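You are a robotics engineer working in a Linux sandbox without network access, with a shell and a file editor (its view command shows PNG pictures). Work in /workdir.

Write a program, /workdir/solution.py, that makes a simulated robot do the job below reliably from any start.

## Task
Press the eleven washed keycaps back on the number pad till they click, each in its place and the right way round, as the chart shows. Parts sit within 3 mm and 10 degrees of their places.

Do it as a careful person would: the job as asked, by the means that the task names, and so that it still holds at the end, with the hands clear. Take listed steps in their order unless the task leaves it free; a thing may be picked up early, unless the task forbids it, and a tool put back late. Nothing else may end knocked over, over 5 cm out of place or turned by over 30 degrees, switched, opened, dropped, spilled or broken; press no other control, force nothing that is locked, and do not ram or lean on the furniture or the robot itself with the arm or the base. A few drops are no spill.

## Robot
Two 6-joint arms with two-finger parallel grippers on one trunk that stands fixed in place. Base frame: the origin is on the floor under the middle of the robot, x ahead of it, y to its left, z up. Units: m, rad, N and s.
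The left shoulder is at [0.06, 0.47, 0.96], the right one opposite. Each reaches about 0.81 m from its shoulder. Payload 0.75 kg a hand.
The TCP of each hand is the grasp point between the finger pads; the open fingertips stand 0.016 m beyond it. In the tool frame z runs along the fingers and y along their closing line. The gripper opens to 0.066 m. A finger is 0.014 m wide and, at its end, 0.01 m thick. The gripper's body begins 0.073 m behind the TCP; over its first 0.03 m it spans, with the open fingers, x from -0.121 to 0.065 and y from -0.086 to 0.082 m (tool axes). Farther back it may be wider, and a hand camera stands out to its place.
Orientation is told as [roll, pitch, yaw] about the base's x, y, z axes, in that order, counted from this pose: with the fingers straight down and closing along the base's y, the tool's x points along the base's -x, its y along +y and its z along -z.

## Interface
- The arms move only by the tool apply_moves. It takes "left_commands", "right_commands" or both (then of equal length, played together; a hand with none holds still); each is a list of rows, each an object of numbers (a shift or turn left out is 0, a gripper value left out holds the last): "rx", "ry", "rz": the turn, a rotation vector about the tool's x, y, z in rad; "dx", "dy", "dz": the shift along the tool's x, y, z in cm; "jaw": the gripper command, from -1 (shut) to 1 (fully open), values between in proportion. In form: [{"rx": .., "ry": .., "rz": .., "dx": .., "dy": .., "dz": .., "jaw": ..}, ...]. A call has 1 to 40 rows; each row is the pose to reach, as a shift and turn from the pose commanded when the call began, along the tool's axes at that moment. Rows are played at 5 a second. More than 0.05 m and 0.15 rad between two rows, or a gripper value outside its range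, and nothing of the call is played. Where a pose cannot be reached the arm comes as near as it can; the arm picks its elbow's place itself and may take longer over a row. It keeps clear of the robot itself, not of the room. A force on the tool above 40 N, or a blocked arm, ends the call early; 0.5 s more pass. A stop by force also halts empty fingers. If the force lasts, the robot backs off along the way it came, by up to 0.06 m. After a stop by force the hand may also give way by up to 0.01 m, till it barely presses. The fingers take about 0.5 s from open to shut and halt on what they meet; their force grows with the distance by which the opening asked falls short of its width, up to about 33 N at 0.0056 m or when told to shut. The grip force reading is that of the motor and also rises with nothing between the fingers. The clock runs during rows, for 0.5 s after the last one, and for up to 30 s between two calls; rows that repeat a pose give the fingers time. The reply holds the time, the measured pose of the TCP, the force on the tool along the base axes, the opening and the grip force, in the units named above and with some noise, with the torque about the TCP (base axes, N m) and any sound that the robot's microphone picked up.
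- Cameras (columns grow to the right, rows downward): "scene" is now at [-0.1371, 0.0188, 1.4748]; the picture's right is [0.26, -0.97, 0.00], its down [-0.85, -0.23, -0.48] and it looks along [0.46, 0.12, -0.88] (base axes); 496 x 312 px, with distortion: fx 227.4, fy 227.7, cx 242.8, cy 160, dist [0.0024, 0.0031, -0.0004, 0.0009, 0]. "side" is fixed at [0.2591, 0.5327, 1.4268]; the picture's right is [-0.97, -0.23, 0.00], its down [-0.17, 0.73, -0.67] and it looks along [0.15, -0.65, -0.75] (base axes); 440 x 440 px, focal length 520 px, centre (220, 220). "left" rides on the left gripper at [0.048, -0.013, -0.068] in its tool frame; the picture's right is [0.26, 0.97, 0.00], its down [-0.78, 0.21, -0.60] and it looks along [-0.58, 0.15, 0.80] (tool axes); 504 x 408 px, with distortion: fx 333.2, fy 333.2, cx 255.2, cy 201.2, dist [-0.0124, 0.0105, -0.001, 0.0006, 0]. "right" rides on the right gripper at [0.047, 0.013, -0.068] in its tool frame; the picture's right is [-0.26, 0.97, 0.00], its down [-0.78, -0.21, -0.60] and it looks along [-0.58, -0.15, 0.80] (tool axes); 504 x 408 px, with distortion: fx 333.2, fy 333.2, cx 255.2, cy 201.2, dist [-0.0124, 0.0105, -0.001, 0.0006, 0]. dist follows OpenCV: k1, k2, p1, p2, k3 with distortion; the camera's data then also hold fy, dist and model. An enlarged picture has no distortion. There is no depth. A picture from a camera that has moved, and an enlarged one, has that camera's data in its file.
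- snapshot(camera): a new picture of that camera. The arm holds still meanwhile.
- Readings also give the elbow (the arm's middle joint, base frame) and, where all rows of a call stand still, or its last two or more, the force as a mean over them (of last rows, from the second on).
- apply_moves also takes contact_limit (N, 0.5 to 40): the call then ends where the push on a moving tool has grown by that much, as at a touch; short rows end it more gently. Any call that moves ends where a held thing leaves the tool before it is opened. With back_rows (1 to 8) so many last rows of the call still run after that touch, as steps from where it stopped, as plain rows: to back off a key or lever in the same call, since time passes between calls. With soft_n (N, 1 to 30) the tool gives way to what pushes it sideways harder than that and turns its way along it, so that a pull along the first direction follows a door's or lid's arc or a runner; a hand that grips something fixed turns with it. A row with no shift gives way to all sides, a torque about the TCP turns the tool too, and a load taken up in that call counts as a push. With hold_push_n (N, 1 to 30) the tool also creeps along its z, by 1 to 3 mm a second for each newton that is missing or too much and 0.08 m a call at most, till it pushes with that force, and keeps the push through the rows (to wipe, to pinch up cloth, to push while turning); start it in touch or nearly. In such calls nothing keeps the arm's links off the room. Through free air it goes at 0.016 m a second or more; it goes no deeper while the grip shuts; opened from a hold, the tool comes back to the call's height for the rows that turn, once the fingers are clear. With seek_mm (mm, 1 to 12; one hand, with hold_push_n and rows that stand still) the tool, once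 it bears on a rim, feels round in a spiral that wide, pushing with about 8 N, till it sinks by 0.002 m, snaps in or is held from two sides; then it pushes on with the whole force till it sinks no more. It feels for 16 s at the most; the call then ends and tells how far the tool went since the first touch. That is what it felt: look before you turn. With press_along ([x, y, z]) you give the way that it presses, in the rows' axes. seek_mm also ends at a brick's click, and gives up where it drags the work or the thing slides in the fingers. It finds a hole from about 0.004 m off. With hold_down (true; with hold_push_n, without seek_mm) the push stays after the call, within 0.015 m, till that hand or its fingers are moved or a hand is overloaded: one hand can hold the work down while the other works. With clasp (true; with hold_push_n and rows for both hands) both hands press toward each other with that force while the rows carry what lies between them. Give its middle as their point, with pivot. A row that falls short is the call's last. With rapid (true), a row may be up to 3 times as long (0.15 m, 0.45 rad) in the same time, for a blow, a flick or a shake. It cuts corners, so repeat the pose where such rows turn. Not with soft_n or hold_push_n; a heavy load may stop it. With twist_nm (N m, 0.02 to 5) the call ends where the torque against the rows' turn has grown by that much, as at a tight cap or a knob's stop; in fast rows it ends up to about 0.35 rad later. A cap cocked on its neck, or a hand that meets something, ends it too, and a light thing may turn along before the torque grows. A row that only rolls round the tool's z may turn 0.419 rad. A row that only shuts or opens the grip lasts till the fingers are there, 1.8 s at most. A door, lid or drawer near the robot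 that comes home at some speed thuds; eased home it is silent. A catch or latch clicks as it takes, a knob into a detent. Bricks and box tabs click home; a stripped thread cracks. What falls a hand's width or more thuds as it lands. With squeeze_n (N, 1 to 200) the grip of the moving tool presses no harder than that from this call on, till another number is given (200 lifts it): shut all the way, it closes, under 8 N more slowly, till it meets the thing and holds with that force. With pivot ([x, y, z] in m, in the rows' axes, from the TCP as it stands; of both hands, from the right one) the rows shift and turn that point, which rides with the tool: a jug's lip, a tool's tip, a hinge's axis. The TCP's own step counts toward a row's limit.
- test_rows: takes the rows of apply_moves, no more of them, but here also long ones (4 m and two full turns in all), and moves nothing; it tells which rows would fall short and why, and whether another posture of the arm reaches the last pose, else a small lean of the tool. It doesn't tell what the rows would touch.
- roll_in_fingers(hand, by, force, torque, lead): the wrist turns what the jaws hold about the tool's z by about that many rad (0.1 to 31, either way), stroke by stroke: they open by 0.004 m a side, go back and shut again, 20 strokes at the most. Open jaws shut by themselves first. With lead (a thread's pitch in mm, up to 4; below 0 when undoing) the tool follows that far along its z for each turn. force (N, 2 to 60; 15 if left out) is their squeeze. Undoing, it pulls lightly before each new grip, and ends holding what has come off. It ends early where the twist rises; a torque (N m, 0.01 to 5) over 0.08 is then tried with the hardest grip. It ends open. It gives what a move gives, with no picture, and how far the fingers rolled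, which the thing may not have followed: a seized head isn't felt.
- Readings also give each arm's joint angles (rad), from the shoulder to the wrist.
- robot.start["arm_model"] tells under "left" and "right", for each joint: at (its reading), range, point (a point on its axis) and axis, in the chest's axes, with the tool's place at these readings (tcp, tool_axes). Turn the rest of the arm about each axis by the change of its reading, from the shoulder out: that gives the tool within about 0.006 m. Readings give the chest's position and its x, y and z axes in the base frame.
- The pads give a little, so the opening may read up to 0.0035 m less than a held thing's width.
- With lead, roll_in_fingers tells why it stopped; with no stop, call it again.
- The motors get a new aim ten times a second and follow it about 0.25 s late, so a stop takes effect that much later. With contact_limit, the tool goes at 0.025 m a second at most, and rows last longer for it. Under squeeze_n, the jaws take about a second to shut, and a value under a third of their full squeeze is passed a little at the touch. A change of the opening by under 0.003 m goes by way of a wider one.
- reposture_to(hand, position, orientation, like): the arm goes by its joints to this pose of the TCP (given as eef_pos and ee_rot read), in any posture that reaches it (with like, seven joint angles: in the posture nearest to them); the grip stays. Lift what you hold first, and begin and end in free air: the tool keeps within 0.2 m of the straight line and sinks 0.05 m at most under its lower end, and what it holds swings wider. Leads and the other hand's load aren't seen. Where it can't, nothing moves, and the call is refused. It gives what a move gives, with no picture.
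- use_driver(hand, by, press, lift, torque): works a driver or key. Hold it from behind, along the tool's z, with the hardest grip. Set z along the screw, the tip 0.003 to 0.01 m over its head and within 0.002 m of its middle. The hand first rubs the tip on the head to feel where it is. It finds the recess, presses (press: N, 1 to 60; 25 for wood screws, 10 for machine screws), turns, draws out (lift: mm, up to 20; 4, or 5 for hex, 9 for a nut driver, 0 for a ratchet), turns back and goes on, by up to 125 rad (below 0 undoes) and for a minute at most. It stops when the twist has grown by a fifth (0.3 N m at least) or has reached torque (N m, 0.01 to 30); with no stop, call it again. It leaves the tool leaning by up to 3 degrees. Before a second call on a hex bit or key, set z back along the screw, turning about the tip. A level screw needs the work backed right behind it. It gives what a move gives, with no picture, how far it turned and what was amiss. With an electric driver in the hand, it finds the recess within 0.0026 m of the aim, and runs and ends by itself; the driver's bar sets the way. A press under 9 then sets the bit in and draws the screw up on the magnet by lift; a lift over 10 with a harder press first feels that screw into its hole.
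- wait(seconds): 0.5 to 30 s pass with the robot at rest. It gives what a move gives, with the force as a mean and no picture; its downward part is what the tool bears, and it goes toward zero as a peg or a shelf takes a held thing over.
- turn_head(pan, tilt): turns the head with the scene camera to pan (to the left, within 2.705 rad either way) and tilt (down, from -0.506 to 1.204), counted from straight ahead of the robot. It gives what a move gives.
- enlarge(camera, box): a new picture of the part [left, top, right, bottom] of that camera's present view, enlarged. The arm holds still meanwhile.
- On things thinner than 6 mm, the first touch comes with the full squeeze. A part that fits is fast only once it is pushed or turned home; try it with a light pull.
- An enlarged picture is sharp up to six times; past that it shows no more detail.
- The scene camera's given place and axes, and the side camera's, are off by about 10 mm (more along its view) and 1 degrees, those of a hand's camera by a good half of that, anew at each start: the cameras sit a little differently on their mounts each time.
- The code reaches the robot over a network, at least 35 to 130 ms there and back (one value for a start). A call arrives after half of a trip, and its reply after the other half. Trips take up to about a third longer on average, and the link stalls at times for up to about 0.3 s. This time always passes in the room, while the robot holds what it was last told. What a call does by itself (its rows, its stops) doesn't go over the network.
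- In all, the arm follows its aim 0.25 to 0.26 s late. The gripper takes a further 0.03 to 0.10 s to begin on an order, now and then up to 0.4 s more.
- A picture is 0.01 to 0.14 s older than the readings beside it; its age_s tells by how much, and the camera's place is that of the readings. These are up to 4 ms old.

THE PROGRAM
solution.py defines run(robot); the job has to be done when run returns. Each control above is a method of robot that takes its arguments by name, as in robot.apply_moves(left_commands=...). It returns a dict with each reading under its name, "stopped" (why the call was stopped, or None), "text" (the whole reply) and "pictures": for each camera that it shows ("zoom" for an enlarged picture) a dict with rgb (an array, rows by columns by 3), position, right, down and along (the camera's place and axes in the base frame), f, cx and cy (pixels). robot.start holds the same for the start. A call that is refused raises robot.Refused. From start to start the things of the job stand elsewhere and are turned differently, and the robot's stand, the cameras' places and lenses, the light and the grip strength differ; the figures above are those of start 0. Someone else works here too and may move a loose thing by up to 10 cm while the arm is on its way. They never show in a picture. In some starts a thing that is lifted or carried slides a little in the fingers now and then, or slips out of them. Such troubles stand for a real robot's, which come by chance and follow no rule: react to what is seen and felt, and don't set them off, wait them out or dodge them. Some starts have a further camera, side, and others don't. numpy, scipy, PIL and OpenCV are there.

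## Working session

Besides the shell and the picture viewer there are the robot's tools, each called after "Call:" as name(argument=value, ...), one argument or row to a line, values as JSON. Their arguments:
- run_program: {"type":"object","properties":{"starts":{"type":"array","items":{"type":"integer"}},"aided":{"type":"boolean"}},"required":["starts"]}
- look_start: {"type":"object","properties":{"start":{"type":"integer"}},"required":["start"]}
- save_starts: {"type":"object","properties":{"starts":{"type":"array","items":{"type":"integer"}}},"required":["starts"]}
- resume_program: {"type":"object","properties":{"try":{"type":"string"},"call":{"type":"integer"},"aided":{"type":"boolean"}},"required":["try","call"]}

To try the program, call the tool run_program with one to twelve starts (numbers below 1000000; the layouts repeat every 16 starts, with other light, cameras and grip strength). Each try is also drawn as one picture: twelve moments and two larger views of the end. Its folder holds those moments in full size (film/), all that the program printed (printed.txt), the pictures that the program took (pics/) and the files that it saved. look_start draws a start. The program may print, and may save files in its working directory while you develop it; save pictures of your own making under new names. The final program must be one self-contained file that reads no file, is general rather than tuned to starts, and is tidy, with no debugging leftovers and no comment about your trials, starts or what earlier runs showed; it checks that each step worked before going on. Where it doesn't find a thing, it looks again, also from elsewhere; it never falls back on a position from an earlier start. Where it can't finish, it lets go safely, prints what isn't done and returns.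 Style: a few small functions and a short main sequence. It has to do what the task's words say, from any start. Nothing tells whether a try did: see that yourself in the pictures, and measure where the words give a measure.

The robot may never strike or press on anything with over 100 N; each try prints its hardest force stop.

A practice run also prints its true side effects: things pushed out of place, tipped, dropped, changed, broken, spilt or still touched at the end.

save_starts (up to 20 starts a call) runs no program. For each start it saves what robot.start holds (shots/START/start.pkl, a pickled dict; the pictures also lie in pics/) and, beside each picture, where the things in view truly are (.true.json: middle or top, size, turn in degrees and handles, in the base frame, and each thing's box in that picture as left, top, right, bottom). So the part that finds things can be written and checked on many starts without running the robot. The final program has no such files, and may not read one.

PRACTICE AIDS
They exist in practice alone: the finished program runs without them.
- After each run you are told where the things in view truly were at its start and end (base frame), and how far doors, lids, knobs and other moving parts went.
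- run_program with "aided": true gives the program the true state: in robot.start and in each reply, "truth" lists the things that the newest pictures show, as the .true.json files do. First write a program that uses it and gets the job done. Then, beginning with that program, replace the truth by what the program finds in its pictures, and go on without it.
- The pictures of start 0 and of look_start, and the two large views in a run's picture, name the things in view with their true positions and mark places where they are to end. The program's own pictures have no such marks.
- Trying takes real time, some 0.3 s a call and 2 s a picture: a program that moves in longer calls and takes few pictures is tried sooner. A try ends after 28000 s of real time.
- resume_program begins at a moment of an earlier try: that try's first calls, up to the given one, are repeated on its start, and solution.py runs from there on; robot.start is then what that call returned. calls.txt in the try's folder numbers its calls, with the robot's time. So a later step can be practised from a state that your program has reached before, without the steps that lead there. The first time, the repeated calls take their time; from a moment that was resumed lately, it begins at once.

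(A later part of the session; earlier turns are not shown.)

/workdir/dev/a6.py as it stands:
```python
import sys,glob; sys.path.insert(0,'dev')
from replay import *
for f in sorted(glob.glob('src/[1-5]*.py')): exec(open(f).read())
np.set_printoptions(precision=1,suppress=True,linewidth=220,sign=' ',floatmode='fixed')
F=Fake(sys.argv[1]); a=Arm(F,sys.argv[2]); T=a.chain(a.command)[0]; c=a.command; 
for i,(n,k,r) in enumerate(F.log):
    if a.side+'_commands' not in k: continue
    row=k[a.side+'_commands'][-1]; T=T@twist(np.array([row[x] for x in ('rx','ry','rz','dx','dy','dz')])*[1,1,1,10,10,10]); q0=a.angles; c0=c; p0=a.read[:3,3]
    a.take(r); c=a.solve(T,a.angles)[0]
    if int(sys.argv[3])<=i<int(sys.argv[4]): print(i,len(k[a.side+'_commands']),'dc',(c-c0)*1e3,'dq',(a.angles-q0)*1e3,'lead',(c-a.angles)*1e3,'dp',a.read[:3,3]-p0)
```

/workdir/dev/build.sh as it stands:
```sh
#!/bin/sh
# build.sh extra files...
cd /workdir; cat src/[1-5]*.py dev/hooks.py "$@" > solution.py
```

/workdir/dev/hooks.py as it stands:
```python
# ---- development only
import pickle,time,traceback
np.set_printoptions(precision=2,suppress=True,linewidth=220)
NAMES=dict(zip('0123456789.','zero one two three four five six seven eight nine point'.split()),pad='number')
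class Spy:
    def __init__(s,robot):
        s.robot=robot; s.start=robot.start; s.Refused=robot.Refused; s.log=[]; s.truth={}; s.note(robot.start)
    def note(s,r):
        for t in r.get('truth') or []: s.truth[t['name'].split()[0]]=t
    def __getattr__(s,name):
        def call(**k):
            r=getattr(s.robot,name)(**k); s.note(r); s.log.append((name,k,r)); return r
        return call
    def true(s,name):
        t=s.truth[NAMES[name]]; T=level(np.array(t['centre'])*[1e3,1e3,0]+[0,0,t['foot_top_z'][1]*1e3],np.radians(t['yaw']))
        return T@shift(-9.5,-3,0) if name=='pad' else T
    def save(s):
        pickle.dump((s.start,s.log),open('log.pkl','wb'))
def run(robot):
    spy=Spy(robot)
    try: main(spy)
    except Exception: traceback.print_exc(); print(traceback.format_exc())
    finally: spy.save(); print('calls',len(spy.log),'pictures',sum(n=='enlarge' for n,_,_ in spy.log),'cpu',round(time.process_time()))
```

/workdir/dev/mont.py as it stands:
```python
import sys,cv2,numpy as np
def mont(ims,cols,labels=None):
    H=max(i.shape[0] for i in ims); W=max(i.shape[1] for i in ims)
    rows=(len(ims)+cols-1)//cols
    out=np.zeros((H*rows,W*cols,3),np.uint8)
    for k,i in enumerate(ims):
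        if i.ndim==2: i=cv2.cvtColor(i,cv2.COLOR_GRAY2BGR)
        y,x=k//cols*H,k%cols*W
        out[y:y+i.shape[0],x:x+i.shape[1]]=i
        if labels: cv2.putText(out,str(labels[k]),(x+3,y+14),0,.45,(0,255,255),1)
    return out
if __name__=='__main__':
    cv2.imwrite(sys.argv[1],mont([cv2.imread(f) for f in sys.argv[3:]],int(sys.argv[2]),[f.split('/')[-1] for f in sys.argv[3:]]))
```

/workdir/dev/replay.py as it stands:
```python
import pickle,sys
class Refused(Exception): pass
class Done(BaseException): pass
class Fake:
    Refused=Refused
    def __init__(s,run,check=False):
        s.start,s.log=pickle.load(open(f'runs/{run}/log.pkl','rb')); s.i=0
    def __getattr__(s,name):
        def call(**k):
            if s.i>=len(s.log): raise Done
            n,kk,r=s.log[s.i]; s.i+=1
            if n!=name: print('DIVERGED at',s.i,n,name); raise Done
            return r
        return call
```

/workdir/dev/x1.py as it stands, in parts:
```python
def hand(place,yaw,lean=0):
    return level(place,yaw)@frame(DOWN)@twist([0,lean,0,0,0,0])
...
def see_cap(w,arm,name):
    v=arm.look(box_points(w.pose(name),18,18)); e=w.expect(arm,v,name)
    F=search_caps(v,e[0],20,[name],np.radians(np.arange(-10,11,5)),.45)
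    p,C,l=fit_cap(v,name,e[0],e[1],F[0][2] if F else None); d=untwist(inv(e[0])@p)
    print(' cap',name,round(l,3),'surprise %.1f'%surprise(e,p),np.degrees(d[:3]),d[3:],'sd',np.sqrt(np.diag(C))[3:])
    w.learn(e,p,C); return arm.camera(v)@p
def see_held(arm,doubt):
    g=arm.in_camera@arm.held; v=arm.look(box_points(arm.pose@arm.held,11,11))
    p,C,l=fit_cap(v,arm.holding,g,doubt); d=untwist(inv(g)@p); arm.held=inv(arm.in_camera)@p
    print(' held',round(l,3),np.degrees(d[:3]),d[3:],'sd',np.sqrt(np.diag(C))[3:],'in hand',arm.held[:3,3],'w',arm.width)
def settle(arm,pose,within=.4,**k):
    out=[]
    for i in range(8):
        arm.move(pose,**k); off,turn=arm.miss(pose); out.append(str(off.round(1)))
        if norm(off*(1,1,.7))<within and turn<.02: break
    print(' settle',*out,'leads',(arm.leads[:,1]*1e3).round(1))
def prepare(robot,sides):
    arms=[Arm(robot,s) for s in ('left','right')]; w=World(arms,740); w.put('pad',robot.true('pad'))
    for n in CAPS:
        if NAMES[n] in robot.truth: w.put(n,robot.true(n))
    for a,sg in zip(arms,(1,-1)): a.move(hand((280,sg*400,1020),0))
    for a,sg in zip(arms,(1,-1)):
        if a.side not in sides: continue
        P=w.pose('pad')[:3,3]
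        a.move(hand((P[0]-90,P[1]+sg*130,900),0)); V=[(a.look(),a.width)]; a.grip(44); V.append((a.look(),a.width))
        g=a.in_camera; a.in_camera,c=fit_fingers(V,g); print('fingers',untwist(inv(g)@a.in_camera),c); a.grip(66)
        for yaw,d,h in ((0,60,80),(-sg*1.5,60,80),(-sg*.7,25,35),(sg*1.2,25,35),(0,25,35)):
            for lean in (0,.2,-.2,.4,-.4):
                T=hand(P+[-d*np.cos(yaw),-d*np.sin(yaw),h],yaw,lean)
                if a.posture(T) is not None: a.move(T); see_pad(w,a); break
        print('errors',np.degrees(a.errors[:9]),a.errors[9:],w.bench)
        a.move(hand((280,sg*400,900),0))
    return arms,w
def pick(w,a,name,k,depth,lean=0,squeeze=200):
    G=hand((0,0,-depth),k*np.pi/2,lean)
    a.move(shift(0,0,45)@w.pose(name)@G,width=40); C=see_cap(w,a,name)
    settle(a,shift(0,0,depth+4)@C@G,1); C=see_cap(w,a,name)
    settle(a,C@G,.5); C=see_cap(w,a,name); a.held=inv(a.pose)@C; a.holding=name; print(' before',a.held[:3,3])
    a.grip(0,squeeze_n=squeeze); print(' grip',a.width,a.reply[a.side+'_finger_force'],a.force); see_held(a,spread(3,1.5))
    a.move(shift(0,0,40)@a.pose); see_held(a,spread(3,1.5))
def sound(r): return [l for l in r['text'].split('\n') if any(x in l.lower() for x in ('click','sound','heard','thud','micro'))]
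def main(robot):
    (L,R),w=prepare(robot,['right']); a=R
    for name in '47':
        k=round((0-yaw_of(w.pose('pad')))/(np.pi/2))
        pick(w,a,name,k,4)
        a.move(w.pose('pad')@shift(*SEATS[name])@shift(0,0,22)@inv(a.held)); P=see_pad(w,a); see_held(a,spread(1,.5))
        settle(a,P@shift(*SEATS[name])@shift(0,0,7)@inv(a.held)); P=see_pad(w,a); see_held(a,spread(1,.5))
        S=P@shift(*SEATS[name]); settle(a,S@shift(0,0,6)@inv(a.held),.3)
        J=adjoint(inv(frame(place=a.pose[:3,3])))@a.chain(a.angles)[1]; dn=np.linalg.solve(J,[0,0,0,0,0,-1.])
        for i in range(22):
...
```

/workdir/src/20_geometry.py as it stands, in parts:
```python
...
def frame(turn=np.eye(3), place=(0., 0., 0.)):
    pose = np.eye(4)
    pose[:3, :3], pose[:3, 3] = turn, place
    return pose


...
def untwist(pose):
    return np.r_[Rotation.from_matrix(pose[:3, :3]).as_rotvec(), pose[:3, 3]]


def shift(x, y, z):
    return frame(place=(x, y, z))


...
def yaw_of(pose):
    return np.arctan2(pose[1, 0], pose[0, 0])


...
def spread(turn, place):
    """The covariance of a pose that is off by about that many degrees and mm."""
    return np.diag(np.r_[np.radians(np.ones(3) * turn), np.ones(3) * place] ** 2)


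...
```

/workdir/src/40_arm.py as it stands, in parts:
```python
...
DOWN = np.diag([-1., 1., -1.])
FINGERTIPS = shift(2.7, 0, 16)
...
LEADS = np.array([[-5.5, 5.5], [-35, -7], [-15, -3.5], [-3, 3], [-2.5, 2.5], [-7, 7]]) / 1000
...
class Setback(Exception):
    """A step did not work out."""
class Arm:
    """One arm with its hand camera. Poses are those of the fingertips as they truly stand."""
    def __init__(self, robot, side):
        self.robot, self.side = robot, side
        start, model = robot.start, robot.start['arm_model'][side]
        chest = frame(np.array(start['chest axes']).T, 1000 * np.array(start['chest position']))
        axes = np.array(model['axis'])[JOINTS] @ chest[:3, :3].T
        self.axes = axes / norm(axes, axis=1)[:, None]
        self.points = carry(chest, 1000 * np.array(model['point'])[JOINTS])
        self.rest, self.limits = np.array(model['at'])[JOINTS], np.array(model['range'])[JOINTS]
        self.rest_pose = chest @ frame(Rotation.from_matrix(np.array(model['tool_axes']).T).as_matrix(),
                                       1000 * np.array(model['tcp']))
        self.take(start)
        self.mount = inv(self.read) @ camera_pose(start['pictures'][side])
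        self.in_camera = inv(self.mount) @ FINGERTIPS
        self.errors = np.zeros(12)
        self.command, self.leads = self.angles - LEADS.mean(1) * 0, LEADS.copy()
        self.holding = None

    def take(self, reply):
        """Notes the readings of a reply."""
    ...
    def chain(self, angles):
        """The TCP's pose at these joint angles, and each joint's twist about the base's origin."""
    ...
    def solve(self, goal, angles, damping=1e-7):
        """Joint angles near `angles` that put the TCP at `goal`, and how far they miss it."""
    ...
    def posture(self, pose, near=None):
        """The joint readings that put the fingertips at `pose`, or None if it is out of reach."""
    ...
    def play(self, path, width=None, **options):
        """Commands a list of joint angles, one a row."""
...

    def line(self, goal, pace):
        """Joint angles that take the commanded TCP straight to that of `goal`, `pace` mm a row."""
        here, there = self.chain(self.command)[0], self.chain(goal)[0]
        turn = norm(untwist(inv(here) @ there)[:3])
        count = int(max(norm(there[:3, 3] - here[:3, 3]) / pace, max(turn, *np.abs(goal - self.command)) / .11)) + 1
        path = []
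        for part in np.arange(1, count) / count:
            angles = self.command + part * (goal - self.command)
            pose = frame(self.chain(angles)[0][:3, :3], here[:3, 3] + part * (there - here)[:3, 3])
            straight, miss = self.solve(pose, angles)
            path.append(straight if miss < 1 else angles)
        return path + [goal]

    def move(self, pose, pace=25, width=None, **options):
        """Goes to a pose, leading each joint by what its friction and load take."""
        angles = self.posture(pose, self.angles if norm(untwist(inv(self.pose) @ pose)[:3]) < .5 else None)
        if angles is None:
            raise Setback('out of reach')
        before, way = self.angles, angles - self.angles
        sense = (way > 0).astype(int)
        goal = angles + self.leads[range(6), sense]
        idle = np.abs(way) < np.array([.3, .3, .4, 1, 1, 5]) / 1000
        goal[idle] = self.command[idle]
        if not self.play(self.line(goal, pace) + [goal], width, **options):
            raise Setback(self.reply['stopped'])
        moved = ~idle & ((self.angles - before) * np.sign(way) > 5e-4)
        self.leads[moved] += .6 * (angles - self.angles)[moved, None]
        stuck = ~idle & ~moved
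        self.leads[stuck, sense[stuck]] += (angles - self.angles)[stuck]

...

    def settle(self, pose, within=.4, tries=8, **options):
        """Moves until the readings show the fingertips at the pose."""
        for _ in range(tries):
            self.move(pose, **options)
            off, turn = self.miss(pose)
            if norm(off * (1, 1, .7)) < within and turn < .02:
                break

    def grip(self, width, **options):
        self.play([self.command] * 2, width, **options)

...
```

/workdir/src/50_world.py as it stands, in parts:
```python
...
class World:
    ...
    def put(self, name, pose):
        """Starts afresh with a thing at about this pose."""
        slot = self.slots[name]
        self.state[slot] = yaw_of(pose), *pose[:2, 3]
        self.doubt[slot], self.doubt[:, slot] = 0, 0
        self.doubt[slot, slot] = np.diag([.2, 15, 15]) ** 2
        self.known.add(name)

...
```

```bash
cd /workdir; python3 - <<'E'
s=open('src/40_arm.py').read()
a=s.index("    def move(self, pose"); b=s.index("    def grip(self")
s=s[:a]+'''    def reach(self, pose):
        angles = self.posture(pose, self.angles if norm(untwist(inv(self.pose) @ pose)[:3]) < .5 else None)
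        if angles is None:
            raise Setback('out of reach')
        return angles

    def led(self, angles, way):
        """The command that brings the joints to `angles` when they turn that way."""
        return angles + np.where(way > 0, self.leads[:, 1], self.leads[:, 0])

    def follow(self, path, width=None, **options):
        if not self.play(path + path[-1:], width, **options):
            raise Setback(self.reply['stopped'])

    def move(self, pose, pace=25, width=None):
        """Goes straight to within a few mm of a pose."""
        angles = self.reach(pose)
        self.follow(self.line(self.command, self.led(angles, angles - self.angles), pace), width)

    def jacobian(self, angles):
        """How the fingertips move with each joint."""
        pose, twists = self.chain(angles + self.errors[:6])
        return twists[3:] + np.cross(twists[:3].T, (pose @ FINGERTIPS)[:3, 3]).T

    def run_up(self, angles, drop):
        """A turn of every joint that, in sum, lowers the fingertips by `drop`."""
        way = np.array([3, 0, 10, 0, 0, 10]) / 1000 * min(1, drop / 4)
        jacobian = self.jacobian(angles)
        way[[1, 3, 4]] = np.linalg.solve(jacobian[:, [1, 3, 4]], (0, 0, -drop) - jacobian @ way)
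        return way

    def lower_to(self, pose, trust=.7, drop=5, pace=25, width=None):
        """Comes down onto a pose, always with the same run-up, so that friction takes the same toll."""
        angles = self.reach(pose)
        way = self.run_up(angles, drop)
        start, goal = self.led(angles - way, angles - way - self.angles), self.led(angles, way)
        self.follow(self.line(self.command, start, pace) + [start, goal - way, goal - way / 2, goal], width)
        self.leads += trust * (angles - self.angles)[:, None]
        return pose[:3, 3] - self.pose[:3, 3]

    def settle(self, pose, within, tries=6, **options):
        """Lowers the fingertips onto a pose until the readings show them there."""
        for attempt in range(tries):
            if norm(self.lower_to(pose, .9 if attempt == 0 else .55, **options) * (1, 1, .7)) < within:
                break

'''+s[b:]
s=s.replace('''    def line(self, goal, pace):
        """Joint angles that take the commanded TCP straight to that of `goal`, `pace` mm a row."""
        here, there = self.chain(self.command)[0], self.chain(goal)[0]''','''    def line(self, start, goal, pace):
        """Joint angles that take the TCP straight from one posture to another, `pace` mm a row."""
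        here, there = self.chain(start)[0], self.chain(goal)[0]''').replace("np.abs(goal - self.command)) / .11","np.abs(goal - start)) / .11").replace("angles = self.command + part * (goal - self.command)","angles = start + part * (goal - start)")
s=s.replace("self.angles - LEADS.mean(1) * 0, LEADS.copy()","self.angles + LEADS.mean(1), LEADS.copy()")
open('src/40_arm.py','w').write(s)
s=open('dev/x1.py').read()
a=s.index("def settle"); b=s.index("def prepare")
s=s[:a]+'''def settle(arm,pose,within=.4,**k):
    out=[]
    for i in range(6):
        off=arm.lower_to(pose,.9 if i==0 else .55,**k); out.append(str(off.round(1)))
        if norm(off*(1,1,.7))<within: break
    print(' settle',*out,'leads',(arm.leads[:,1]*1e3).round(0))
'''+s[b:s.index("def pick")]
s=s.replace("for yaw,d,h in ((0,60,80),(-sg*1.5,60,80),(-sg*.7,25,35),(sg*1.2,25,35),(0,25,35))","for yaw,d,h in ((0,60,80),(-sg*1.5,60,80),(sg*1.0,25,35))").replace("        a.move(hand((280,sg*400,900),0))\n","        if len(sides)>1: a.move(hand((280,sg*400,900),0))\n")
s+='''def sound(r): return [l for l in r['text'].split('\\n') if any(x in l.lower() for x in ('click','sound','heard','thud','micro'))]
def pick(w,a,name,k,depth,lean=0,squeeze=200):
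    G=hand((0,0,-depth),k*np.pi/2,lean)
    a.move(shift(0,0,45)@w.pose(name)@G,width=30); C=see_cap(w,a,name)
    settle(a,shift(0,0,depth+4)@C@G,1.5); C=see_cap(w,a,name)
    settle(a,C@G,.7); a.held=inv(a.pose)@C; a.holding=name; print(' before',a.held[:3,3]); p=a.pose[:3,3]
    a.play([a.command]*2,20); a.grip(0,squeeze_n=squeeze); print(' grip',a.width,a.reply[a.side+'_finger_force'],a.force,'moved',a.pose[:3,3]-p,a.reply['t']); a.held=inv(a.pose)@C; see_held(a,spread(3,1.5))
    a.move(shift(0,0,25)@a.pose); see_held(a,spread(3,1.5))
'''
open('dev/xlib.py','w').write(s)
E
cat > dev/x3.py <<'E'
def main(robot):
    (L,R),w=prepare(robot,['right']); a=R
    for name,depth,sq in (('4',4,4),('4',4,10),('2',6,10),('2',6,25),('7',3,6),('7',8,200)):
        print('== ',name,depth,sq)
        k=round((0-yaw_of(w.pose(name)))/(np.pi/2))
        pick(w,a,name,k,depth,squeeze=sq)
        settle(a,shift(0,0,.5)@w.pose(name)@inv(a.held),2); a.grip(24); a.holding=None; a.move(shift(0,0,30)@a.pose); w.put(name,w.pose(name))
    a.grip(0); T=hand((300,-20,w.bench+3),0); settle(a,T,1); dn=a.run_up(a.angles,1)
    for i in range(9):
        a.play([a.command+dn]*3); print('touch',a.pose[2,3]-w.bench,a.reply['right_mean force'])
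    a.move(shift(0,0,30)@a.pose)
E
dev/build.sh dev/xlib.py dev/x3.py
```

```text
(no output)
```

Call:
run_program(
  starts=[9],
  aided=true,
)

```text
start 9: the program ran to its end; ended at 154 s after 114 calls; force stops 1, the hardest at 43 N; side effects: none; picture: runs/012_start9/film.png
truly, at the start (base frame, m): number pad middle [0.368, 0.03, 0.754], turned -90.0 degrees; nine keycap middle [0.306, 0.118, 0.746], turned -149.0 degrees; eight keycap middle [0.49, 0.197, 0.746], turned -55.0 degrees; seven keycap middle [0.264, 0.011, 0.746], turned 56.0 degrees; six keycap middle [0.319, -0.103, 0.746], turned -154.0 degrees; five keycap middle [0.248, 0.079, 0.746], turned 17.0 degrees; four keycap middle [0.321, -0.062, 0.746], turned -103.0 degrees; three keycap middle [0.363, 0.175, 0.746], turned 174.0 degrees; two keycap middle [0.266, -0.055, 0.746], turned 112.0 degrees; one keycap middle [0.464, 0.02, 0.746], turned -24.0 degrees; point keycap middle [0.502, 0.145, 0.746], turned -73.0 degrees; zero keycap middle [0.524, -0.103, 0.746], turned -149.0 degrees; small gold heatsink middle [0.418, 0.29, 0.747], turned -82.0 degrees; new memory stick middle [0.28, 0.38, 0.763], turned -90.0 degrees; new memory stick middle [0.32, 0.38, 0.763], turned -90.0 degrees; new clock cell middle [0.383, 0.364, 0.758], turned -90.0 degrees
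truly, at the end (base frame, m): number pad middle [0.37, 0.034, 0.754], turned -91.0 degrees; nine keycap middle [0.306, 0.118, 0.746], turned -149.0 degrees; eight keycap middle [0.49, 0.197, 0.746], turned -55.0 degrees; seven keycap middle [0.265, 0.011, 0.746], turned 55.0 degrees; six keycap middle [0.319, -0.103, 0.746], turned -154.0 degrees; five keycap middle [0.248, 0.079, 0.746], turned 17.0 degrees; four keycap middle [0.321, -0.062, 0.746], turned -103.0 degrees; three keycap middle [0.363, 0.175, 0.746], turned 174.0 degrees; two keycap middle [0.267, -0.053, 0.746], turned 113.0 degrees; one keycap middle [0.464, 0.02, 0.746], turned -24.0 degrees; point keycap middle [0.502, 0.145, 0.746], turned -73.0 degrees; zero keycap middle [0.524, -0.103, 0.746], turned -149.0 degrees; new memory stick middle [0.28, 0.38, 0.763], turned -90.0 degrees; new memory stick middle [0.32, 0.38, 0.763], turned -90.0 degrees; red graphics card middle [0.44, 0.423, 0.786], turned -90.0 degrees; new clock cell middle [0.383, 0.364, 0.758], turned -90.0 degrees
]
 cap 7 0.989 surprise 1.3 [-0.06  0.03 -0.01] [ 0.29  0.42 -0.26] sd [0.07 0.18 0.37]
 settle [ 0.7 -0.2 -1.3] [0.9 0.6 1.1] [ 0.2 -1.4 -0.6] [-1.   0.6  0.2] [ 0.7 -0.2 -1.1] [-0.1 -0.2 -0.9] leads [  6. -15.  -1.   1.   2.  15.]
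 before [-0.03 -0.23 -7.07]
 grip 15.4 33.3 [1.6 1.5 5.3] moved [ 0.07  0.33 -0.51] 135.8
 held 0.89 [1.24 0.79 0.31] [ 0.89 -0.36  0.44] sd [0.17 0.6  0.99] in hand [-0.53  0.38 -8.02] w 15.4
 held 0.849 [ 0.57  0.37 -0.  ] [0.04 0.14 0.23] sd [0.18 0.64 1.04] in hand [-0.39  0.41 -8.25] w 15.4
 settle [-1.3  1.4  0.3] leads [  8. -12.  -7.   3.   6.   9.]
Traceback (most recent call last):
  File "solution.py", line 691, in run
    try: main(spy)
         ~~~~^^^^^
  File "solution.py", line 754, in main
    a.grip(0); T=hand((300,-20,w.bench+3),0); settle(a,T,1); dn=a.run_up(a.angles,1)
                                              ~~~~~~^^^^^^^
  File "solution.py", line 719, in settle
    off=arm.lower_to(pose,.9 if i==0 else .55,**k); out.append(str(off.round(1)))
  File "solution.py", line 575, in lower_to
    self.follow(self.line(self.command, start, pace) + [start, goal - way, goal - way / 2, goal], width)
    ~~~~~~~~~~~^^^^^^^^^^^^^^^^^^^^^^^^^^^^^^^^^^^^^^^^^^^^^^^^^^^^^^^^^^^^^^^^^^^^^^^^^^^^^^^^^^^^^^^^^
  File "solution.py", line 551, in follow
    raise Setback(self.reply['stopped'])
<run_path>.Setback: stopped in row 3 (right hand): the force on the tool passed its limit at 43 N (the readings are from after the stop); the commanded pose is now the measured one
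Traceback (most recent call last):
  File "solution.py", line 691, in run
    try: main(spy)
         ~~~~^^^^^
  File "solution.py", line 754, in main
    a.grip(0); T=hand((300,-20,w.bench+3),0); settle(a,T,1); dn=a.run_up(a.angles,1)
                                              ~~~~~~^^^^^^^
  File "solution.py", line 719, in settle
    off=arm.lower_to(pose,.9 if i==0 else .55,**k); out.append(str(off.round(1)))
  File "solution.py", line 575, in lower_to
    self.follow(self.line(self.command, start, pace) + [start, goal - way, goal - way / 2, goal], width)
    ~~~~~~~~~~~^^^^^^^^^^^^^^^^^^^^^^^^^^^^^^^^^^^^^^^^^^^^^^^^^^^^^^^^^^^^^^^^^^^^^^^^^^^^^^^^^^^^^^^^^
  File "solution.py", line 551, in follow
    raise Setback(self.reply['stopped'])
<run_path>.Setback: stopped in row 3 (right hand): the force on the tool passed its limit at 43 N (the readings are from after the stop); the commanded pose is now the measured one

calls 114 pictures 29 cpu 7
```

```bash
cd /workdir; grep -v '^ cap' runs/012_start9/printed.txt | head -60 | cut -c1-190; python3 dev/mont.py out/m.png 4 $(ls runs/012_start9/pics/*zoom.png | awk 'NR>5 && (NR-5)%4==0'); python3 dev/a6.py 012_start9 right 30 48
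```

```text
fingers [-0.    0.01  0.    0.6  -2.02  2.65] 0.22425795
 pad 17 0.98 sc 11.0 surprise 1.5 [ 3.22 -0.77 -2.35] [0.05 3.5  2.59] sd [0.07 0.13 0.25]
 pad 17 0.97 sc 11.8 surprise 1.5 [-0.54  0.14 -0.06] [-4.37  2.24  0.49] sd [0.09 0.04 0.16]
 pad 16 0.96 sc 11.9 surprise 0.5 [ 0.18 -0.17 -0.01] [ 0.14  0.62 -0.29] sd [0.08 0.09 0.22]
errors [-0.58  0.03  0.17  3.    0.21 -3.03  0.17  0.36 -0.08] [ 0.01  0.08 -0.  ] 738.1845040048203
==  4 4 4
 settle [0.1 0.5 2.7] [0.3 0.7 2.1] [-0.4 -0.3 -1.4] leads [  6. -14.  -1.   3.   1.   6.]
 settle [-0.2  0.6  0.7] [0.8 1.3 1.2] [-0.2 -0.5  0.4] leads [  6. -15.  -5.   5.   7.   9.]
 before [ 0.1  -0.53 -4.39]
 grip 14.7 6.3 [0.8 0.4 2.1] moved [-0.39 -0.2  -0.5 ] 44.2
 held 0.794 [-0.01 -0.29  0.18] [-0.45 -0.23  0.05] sd [0.21 0.64 1.15] in hand [-0.01  0.2  -4.93] w 14.7
 held 0.791 [-0.04 -0.1   0.03] [ 0.02 -0.1   0.16] sd [0.21 0.64 1.15] in hand [ 0.1   0.19 -5.1 ] w 14.7
 settle [-0.6 -1.1 -1.4] leads [  6. -14.  -2.   5.   5.   7.]
==  4 4 10
 settle [ 0.3 -0.1  0.5] leads [  6. -18.   4.   3.  -3.   6.]
 settle [ 0.5 -0.5 -1.1] [-0.9  0.3  1.2] [-0.1 -0.3 -0.6] leads [  5. -16.   3.   5.   0.   7.]
 before [ 0.02 -0.34 -3.42]
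 grip 14.7 9.1 [1.6 1.3 3.8] moved [-0.77 -0.82 -1.7 ] 61.7
 held 0.786 [-0.15 -0.28  0.06] [ 0.43 -0.09  0.18] sd [0.21 0.65 1.15] in hand [-0.44  0.21 -5.3 ] w 14.7
 held 0.784 [-0.16 -0.2   0.03] [-0.01 -0.06  0.1 ] sd [0.21 0.66 1.15] in hand [-0.39  0.22 -5.4 ] w 14.7
 settle [ 0.4  0.9 -0.3] leads [  7. -15.   1.   2.  -1.   9.]
==  2 6 10
 settle [-0.5  0.  -0.2] leads [  6. -15.   2.   6.  -2.  10.]
 settle [ 0.8 -0.2  0.6] [ 0.5 -0.5  0.2] leads [  5. -16.   1.   2.   0.   9.]
 before [-0.23 -0.58 -6.2 ]
 grip 15.9 8.9 [0.3 0.3 2.9] moved [-0.15 -1.13 -1.29] 77.8
 held 0.949 [ 0.27 -0.63  0.2 ] [-0.47 -0.24  0.23] sd [0.15 0.46 0.79] in hand [-1.07 -0.08 -7.72] w 15.9
 held 0.867 [0.38 0.23 0.17] [ 0.   -0.    0.01] sd [0.19 0.58 0.98] in hand [-1.07 -0.08 -7.73] w 16.0
 settle [-0.2 -0.7 -1.6] leads [  2. -14.   4.   9.  -5.   3.]
==  2 6 25
 settle [-0.1  0.5  1.9] leads [  5. -16.  -0.   3.   3.   7.]
 settle [-0.4  0.9  0.1] [1.2 1.6 1.8] [ 0.1 -0.4 -0.9] [ 0.   0.5 -0.6] leads [  6. -16.  -1.   2.  -3.   8.]
 before [-0.19  0.43 -5.45]
 grip 14.6 22.6 [1.2 0.6 3.4] moved [ 0.57  0.47 -0.37] 97.8
 held 0.946 [ 0.44  1.17 -0.12] [ 0.06 -0.42  0.46] sd [0.13 0.46 0.81] in hand [ 0.04  0.25 -6.28] w 14.6
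 held 0.862 [0.45 0.56 0.22] [-0.01 -0.01 -0.01] sd [0.16 0.58 1.  ] in hand [ 0.03  0.24 -6.27] w 14.6
 settle [-0.  -1.5 -0.7] leads [  3. -15.  -1.   8.   1.   3.]
==  7 3 6
 settle [-0.2  1.2  1.2] leads [  5. -14.  -7.   6.   6.   3.]
 settle [ 0.3 -0.4  0.7] leads [  5. -16.  -4.   5.   5.   6.]
 before [-0.44 -0.18 -3.7 ]
 grip 14.3 4.4 [-0.4 -2.1  3.9] moved [-0.21 -0.21 -0.49] 113.2
 held 0.85 [ 0.5  -0.05  0.21] [-0.06  0.19  0.14] sd [0.2  0.59 1.07] in hand [-0.31  0.04 -4.33] w 14.3
 held 0.847 [ 0.31 -0.08 -0.01] [0.04 0.1  0.17] sd [0.2  0.6  1.07] in hand [-0.21  0.08 -4.5 ] w 14.3
 settle [-0.6 -0.3 -0.9] leads [  5. -15.  -3.   7.   4.   3.]
==  7 8 200
 settle [-0.8 -0.   1.1] leads [  6. -19.   1.   6.   3.   7.]
 settle [ 0.7 -0.2 -1.3] [0.9 0.6 1.1] [ 0.2 -1.4 -0.6] [-1.   0.6  0.2] [ 0.7 -0.2 -1.1] [-0.1 -0.2 -0.9] leads [  6. -15.  -1.   1.   2.  15.]
 before [-0.03 -0.23 -7.07]
 grip 15.4 33.3 [1.6 1.5 5.3] moved [ 0.07  0.33 -0.51] 135.8
 held 0.89 [1.24 0.79 0.31] [ 0.89 -0.36  0.44] sd [0.17 0.6  0.99] in hand [-0.53  0.38 -8.02] w 15.4
 held 0.849 [ 0.57  0.37 -0.  ] [0.04 0.14 0.23] sd [0.18 0.64 1.04] in hand [-0.39  0.41 -8.25] w 15.4
 settle [-1.3  1.4  0.3] leads [  8. -12.  -7.   3.   6.   9.]
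Traceback (most recent call last):
  File "solution.py", line 691, in run
    try: main(spy)
         ~~~~^^^^^
  File "solution.py", line 754, in main
    a.grip(0); T=hand((300,-20,w.bench+3),0); settle(a,T,1); dn=a.run_up(a.angles,1)
                                              ~~~~~~^^^^^^^
30 3 dc [-11.2 -87.1 -14.6   6.6  65.0 -14.5] dq [ -0.4 -63.6  -2.1   1.6  72.5  -4.3] lead [ -4.6 -37.5 -17.8   3.8  -2.0  -3.1] dp [-0.8 -2.1 31.2]
31 2 dc [ 12.1 -20.9 -19.4  -8.1  55.6  10.4] dq [  1.4 -20.3 -18.7  -6.5  51.9   7.1] lead [  6.0 -38.1 -18.5   2.2   1.7   0.2] dp [ 0.4 -0.7 14.6]
33 7 dc [  0.1 101.0  17.3  -0.3 -83.7   6.6] dq [ -0.1  81.7  -6.5   5.2 -73.2   0.6] lead [  6.2 -18.8   5.2  -3.3  -8.7   6.1] dp [  0.5   3.3 -38.2]
35 6 dc [  0.4  11.2   8.6  -2.5 -25.8  -1.0] dq [  0.3   6.3  13.7   1.7 -31.2  -6.8] lead [  6.4 -13.9   0.1  -7.5  -3.4  11.9] dp [-0.6  0.2 -6.4]
36 6 dc [ 0.1  4.0 -3.9 -4.0  4.0  5.1] dq [  1.5   8.6  -7.9 -14.0   5.9  13.1] lead [  5.0 -18.5   4.1   2.5  -5.2   3.9] dp [ 1.4 -0.6 -2.2]
37 6 dc [-0.8 -2.3  2.0  5.2 -0.8 -4.0] dq [-1.0 -5.2  3.3  9.0 -1.4 -6.6] lead [  5.2 -15.6   2.8  -1.2  -4.6   6.5] dp [-0.8  0.5  1.7]
38 2 dc [-0.0 -0.0  0.0 -0.0 -0.0  0.0] dq [ 0.4  0.2  5.8 -0.3 -6.0  0.8] lead [  4.9 -15.7  -3.0  -1.0   1.4   5.7] dp [-0.7 -0.8 -1.5]
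39 2 dc [-0.0 -0.0  0.0 -0.0 -0.0  0.0] dq [ 0.2  0.3  0.3 -0.0 -0.5  0.2] lead [  4.7 -16.0  -3.3  -0.9   1.9   5.4] dp [-0.1  0.0 -0.2]
41 3 dc [-10.5 -77.3  -9.9   7.6  51.2 -12.8] dq [ -0.4 -50.3  -0.4   1.7  55.7  -1.9] lead [ -5.4 -43.0 -12.8   5.0  -2.6  -5.5] dp [-0.6 -1.6 24.5]
43 7 dc [ 12.3  72.6  24.4 -11.6 -71.3  19.1] dq [  0.2  44.0  11.2  -2.1 -67.4   4.1] lead [  6.7 -14.3   0.4  -4.5  -6.5   9.6] dp [  0.4   1.1 -24.0]
44 2 dc [-0.0 -0.0  0.0 -0.0 -0.0  0.0] dq [-0.3 -0.2  4.6  0.5 -6.3 -0.4] lead [  7.0 -14.2  -4.2  -5.0  -0.2  10.0] dp [-0.2 -0.4 -1.0]
45 3 dc [-11.5 -87.6 -12.5   7.1  63.9 -15.2] dq [ -0.0 -64.5   4.7  -2.1  58.7  -1.7] lead [ -4.4 -37.3 -21.4   4.2   5.1  -3.6] dp [-0.2 -1.8 30.0]
46 7 dc [ 109.8  -78.5  102.0    4.1   -3.3 -531.7] dq [ 100.9  -78.1   84.3    7.4   -2.4 -525.5] lead [  4.6 -37.7  -3.7   0.8   4.2  -9.8] dp [-51.5   8.6  15.9]
```

View /workdir/out/m.png

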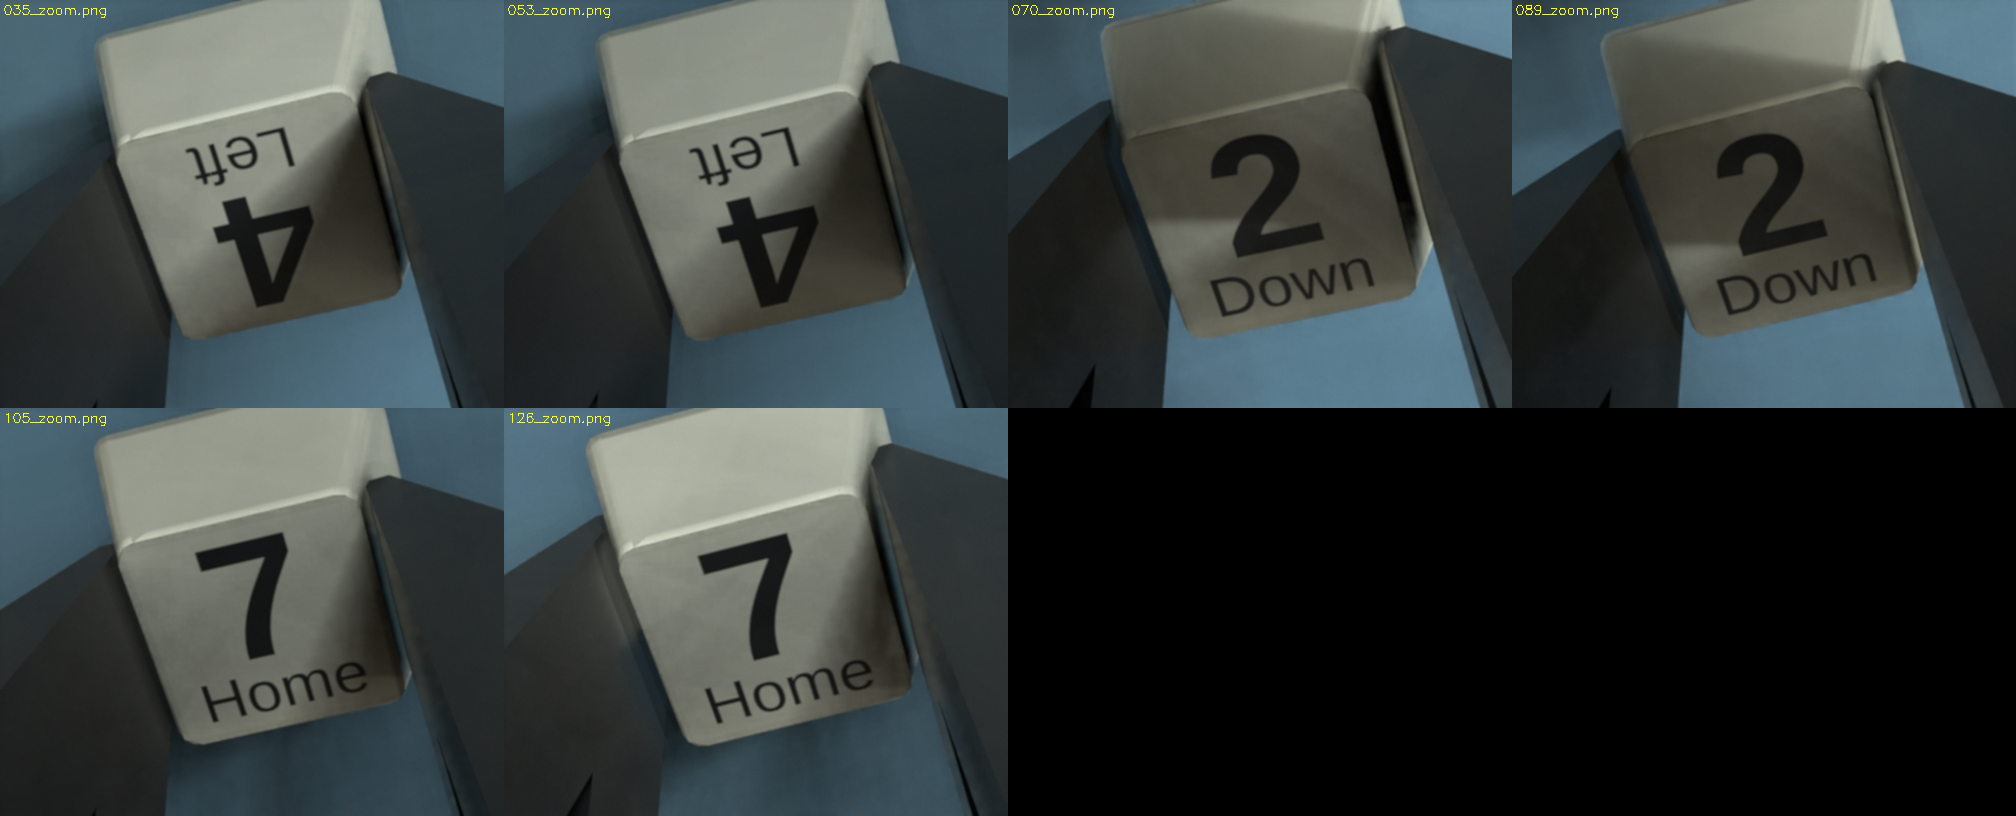

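```bash
cd /workdir; cat > dev/x4.py <<'E'
def main(robot):
    a=Arm(robot,'right')
    a.take(robot.reposture_to(hand='right',position=[.32,-.06,.83],orientation=[0,0,0])); a.command=a.solve(frame(DOWN,(320,-60,830)),a.angles)[0]
    q=a.command.copy(); way=np.array([3,8,10,-8,-30,10])/1e3; back=(LEADS[:,1]-LEADS[:,0])*np.sign(way)
    f=lambda:np.r_[(a.angles-q)*1e3,a.read[:3,3]-(320,-60,830)]
    np.set_printoptions(precision=1,floatmode='fixed',sign=' ')
    for name,hold,still in (('h1',1,'row'),('h6',6,'row'),('h1',1,'wait')):
        print(name,still)
        for i in range(6):
            a.play([q-2*way-back]*3+[q-way,q-way/2,q]+[q]*hold); A=f()
            if still=='row': a.play([q])
            else: a.take(robot.wait(seconds=.7))
            B=f(); a.play([q]); C=f(); print(A,'|',B-A,'|',(C-B)[6:])
E
dev/build.sh dev/x4.py
```

```text
(no output)
```

Call:
run_program(
  starts=[9],
)

```text
start 9: the program ran to its end; ended at 74 s after 55 calls; force stops 0; side effects: none; picture: runs/013_start9/film.png
truly, at the start (base frame, m): number pad middle [0.368, 0.03, 0.754], turned -90.0 degrees; nine keycap middle [0.306, 0.118, 0.746], turned -149.0 degrees; eight keycap middle [0.49, 0.197, 0.746], turned -55.0 degrees; seven keycap middle [0.264, 0.011, 0.746], turned 56.0 degrees; six keycap middle [0.319, -0.103, 0.746], turned -154.0 degrees; five keycap middle [0.248, 0.079, 0.746], turned 17.0 degrees; four keycap middle [0.321, -0.062, 0.746], turned -103.0 degrees; three keycap middle [0.363, 0.175, 0.746], turned 174.0 degrees; two keycap middle [0.266, -0.055, 0.746], turned 112.0 degrees; one keycap middle [0.464, 0.02, 0.746], turned -24.0 degrees; point keycap middle [0.502, 0.145, 0.746], turned -73.0 degrees;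 zero keycap middle [0.524, -0.103, 0.746], turned -149.0 degrees; small gold heatsink middle [0.418, 0.29, 0.747], turned -82.0 degrees; new memory stick middle [0.28, 0.38, 0.763], turned -90.0 degrees; new memory stick middle [0.32, 0.38, 0.763], turned -90.0 degrees; new clock cell middle [0.383, 0.364, 0.758], turned -90.0 degrees
truly, at the end (base frame, m): number pad middle [0.368, 0.03, 0.754], turned -90.0 degrees; nine keycap middle [0.306, 0.118, 0.746], turned -149.0 degrees; eight keycap middle [0.49, 0.197, 0.746], turned -55.0 degrees; seven keycap middle [0.264, 0.011, 0.746], turned 56.0 degrees; six keycap middle [0.319, -0.103, 0.746], turned -154.0 degrees; five keycap middle [0.248, 0.079, 0.746], turned 17.0 degrees; four keycap middle [0.376, -0.105, 0.746], turned -110.0 degrees; three keycap middle [0.363, 0.175, 0.746], turned 174.0 degrees; two keycap middle [0.266, -0.055, 0.746], turned 112.0 degrees; one keycap middle [0.464, 0.02, 0.746], turned -24.0 degrees; point keycap middle [0.502, 0.145, 0.746], turned -73.0 degrees; zero keycap middle [0.524, -0.103, 0.746], turned -149.0 degrees; key layout chart middle [0.635, 0.122, 0.873], turned -93.0 degrees; small gold heatsink middle [0.418, 0.29, 0.747], turned -82.0 degrees; new memory stick middle [0.28, 0.38, 0.763], turned -90.0 degrees; new memory stick middle [0.32, 0.38, 0.763], turned -90.0 degrees
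h1 row
[-6.3  8.9  5.4  4.3 -3.5 -8.4  0.7 -3.2 -5.7] | [ 0.1 -0.1  0.9  0.0 -0.8  0.1 -0.1 -0.1 -0.2] | [-0.1  0.0 -0.2]
[-7.7  6.4  7.2  4.3 -2.9 -6.8  1.0 -3.9 -5.0] | [ 0.2  1.3 -1.6 -0.3  2.5 -0.7 -0.1 -0.1 -0.2] | [-0.2 -0.1 -0.2]
[-6.9  7.8  5.3  2.4 -3.5 -6.1  1.3 -3.4 -5.2] | [ 0.5  0.9 -1.0 -1.2  1.7  1.1 -0.1 -0.1 -0.2] | [-0.1 -0.1 -0.1]
[-4.5  7.8  1.5  1.2  2.0 -3.1  0.6 -2.7 -4.2] | [ 0.3  0.9  0.2 -0.6 -0.3 -1.4 -0.1 -0.1 -0.5] | [ 0.0 -0.2 -0.4]
[-6.1  7.7 -0.4  4.3  3.5 -8.1  1.0 -2.5 -3.6] | [ 0.5  0.9 -1.0 -1.2  1.7  1.1 -0.1 -0.1 -0.2] | [-0.1 -0.1 -0.2]
[-3.1 10.7 -4.2  0.5  5.6 -6.4  0.6 -1.7 -4.1] | [ 0.1 -0.1  0.9  0.0 -0.8  0.1 -0.1 -0.1 -0.2] | [-0.1 -0.1 -0.2]
h6 row
[-3.8 11.3 -4.5  5.2  4.5 -8.3  0.3 -1.2 -4.3] | [ 0.1 -0.1  0.9  0.0 -0.8  0.1 -0.1 -0.1 -0.2] | [ 0.0 -0.2 -0.3]
[-4.6  8.1  2.2  2.4 -0.6 -5.8  0.6 -2.4 -4.5] | [ 0.1 -0.1  0.9  0.0 -0.8  0.1 -0.1 -0.1 -0.2] | [-0.1 -0.1 -0.2]
[-6.0  9.4  1.4 -1.4  0.4 -5.4  1.7 -3.2 -4.9] | [-0.5  0.2 -0.1  1.9  0.9 -1.4 -0.2 -0.1 -0.1] | [-0.1 -0.1 -0.2]
[-6.8  9.6  0.6  2.4 -0.5 -6.0  1.7 -2.7 -4.8] | [-0.6  0.6 -0.3  1.9  0.8 -1.5 -0.1 -0.1 -0.2] | [-0.1 -0.1 -0.2]
[-4.8  3.4  5.3  3.1  3.8 -6.3 -0.1 -3.5 -3.0] | [ 0.2 -0.2  1.2  0.0 -1.0  0.2 -0.2 -0.1 -0.2] | [-0.1 -0.1 -0.2]
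[-4.6  5.8  3.7  5.5 -0.5 -9.2  0.0 -2.3 -3.8] | [ 0.1 -0.3  0.8  0.0 -0.6  0.1 -0.1 -0.1 -0.1] | [-0.1 -0.1 -0.2]
h1 wait
[-3.7  8.8 -0.6  3.1  4.2 -5.2  0.1 -2.2 -4.1] | [ 0.6  0.5 -0.2 -2.2  0.8  1.6  0.0 -0.2 -0.2] | [-0.1  0.0 -0.1]
[-6.9  9.9 -1.2  4.3  2.0 -8.0  1.5 -2.5 -4.5] | [ 0.7  0.7  0.3 -0.3  1.3  0.9 -0.5 -0.2 -0.4] | [ 0.0  0.1  0.3]
[-3.3 11.3 -3.3  1.2  3.4 -2.9  0.6 -1.6 -4.6] | [ 0.1 -0.3  1.8  0.0 -1.4  0.1 -0.2 -0.2 -0.3] | [-0.1 -0.1 -0.2]
[-7.5 10.2 -3.2  4.3  3.8 -8.6  1.9 -2.4 -4.1] | [-0.1  1.9 -0.1 -0.3  0.4  0.1 -0.1 -0.3 -0.9] | [-0.1  0.0 -0.2]
[-3.7  9.4  3.2  2.4 -2.9 -4.9  0.2 -2.2 -5.4] | [-0.1  1.3 -1.3  0.7  2.7 -0.5 -0.2 -0.2 -0.3] | [-0.1 -0.1 -0.2]
[-4.7  7.2  6.4  5.6 -4.6 -7.4 -0.1 -2.6 -5.2] | [ 0.7  0.8 -0.7 -1.2  1.6  1.3 -0.2 -0.1 -0.2] | [-0.1 -0.1 -0.2]
calls 55 pictures 0 cpu 1
```

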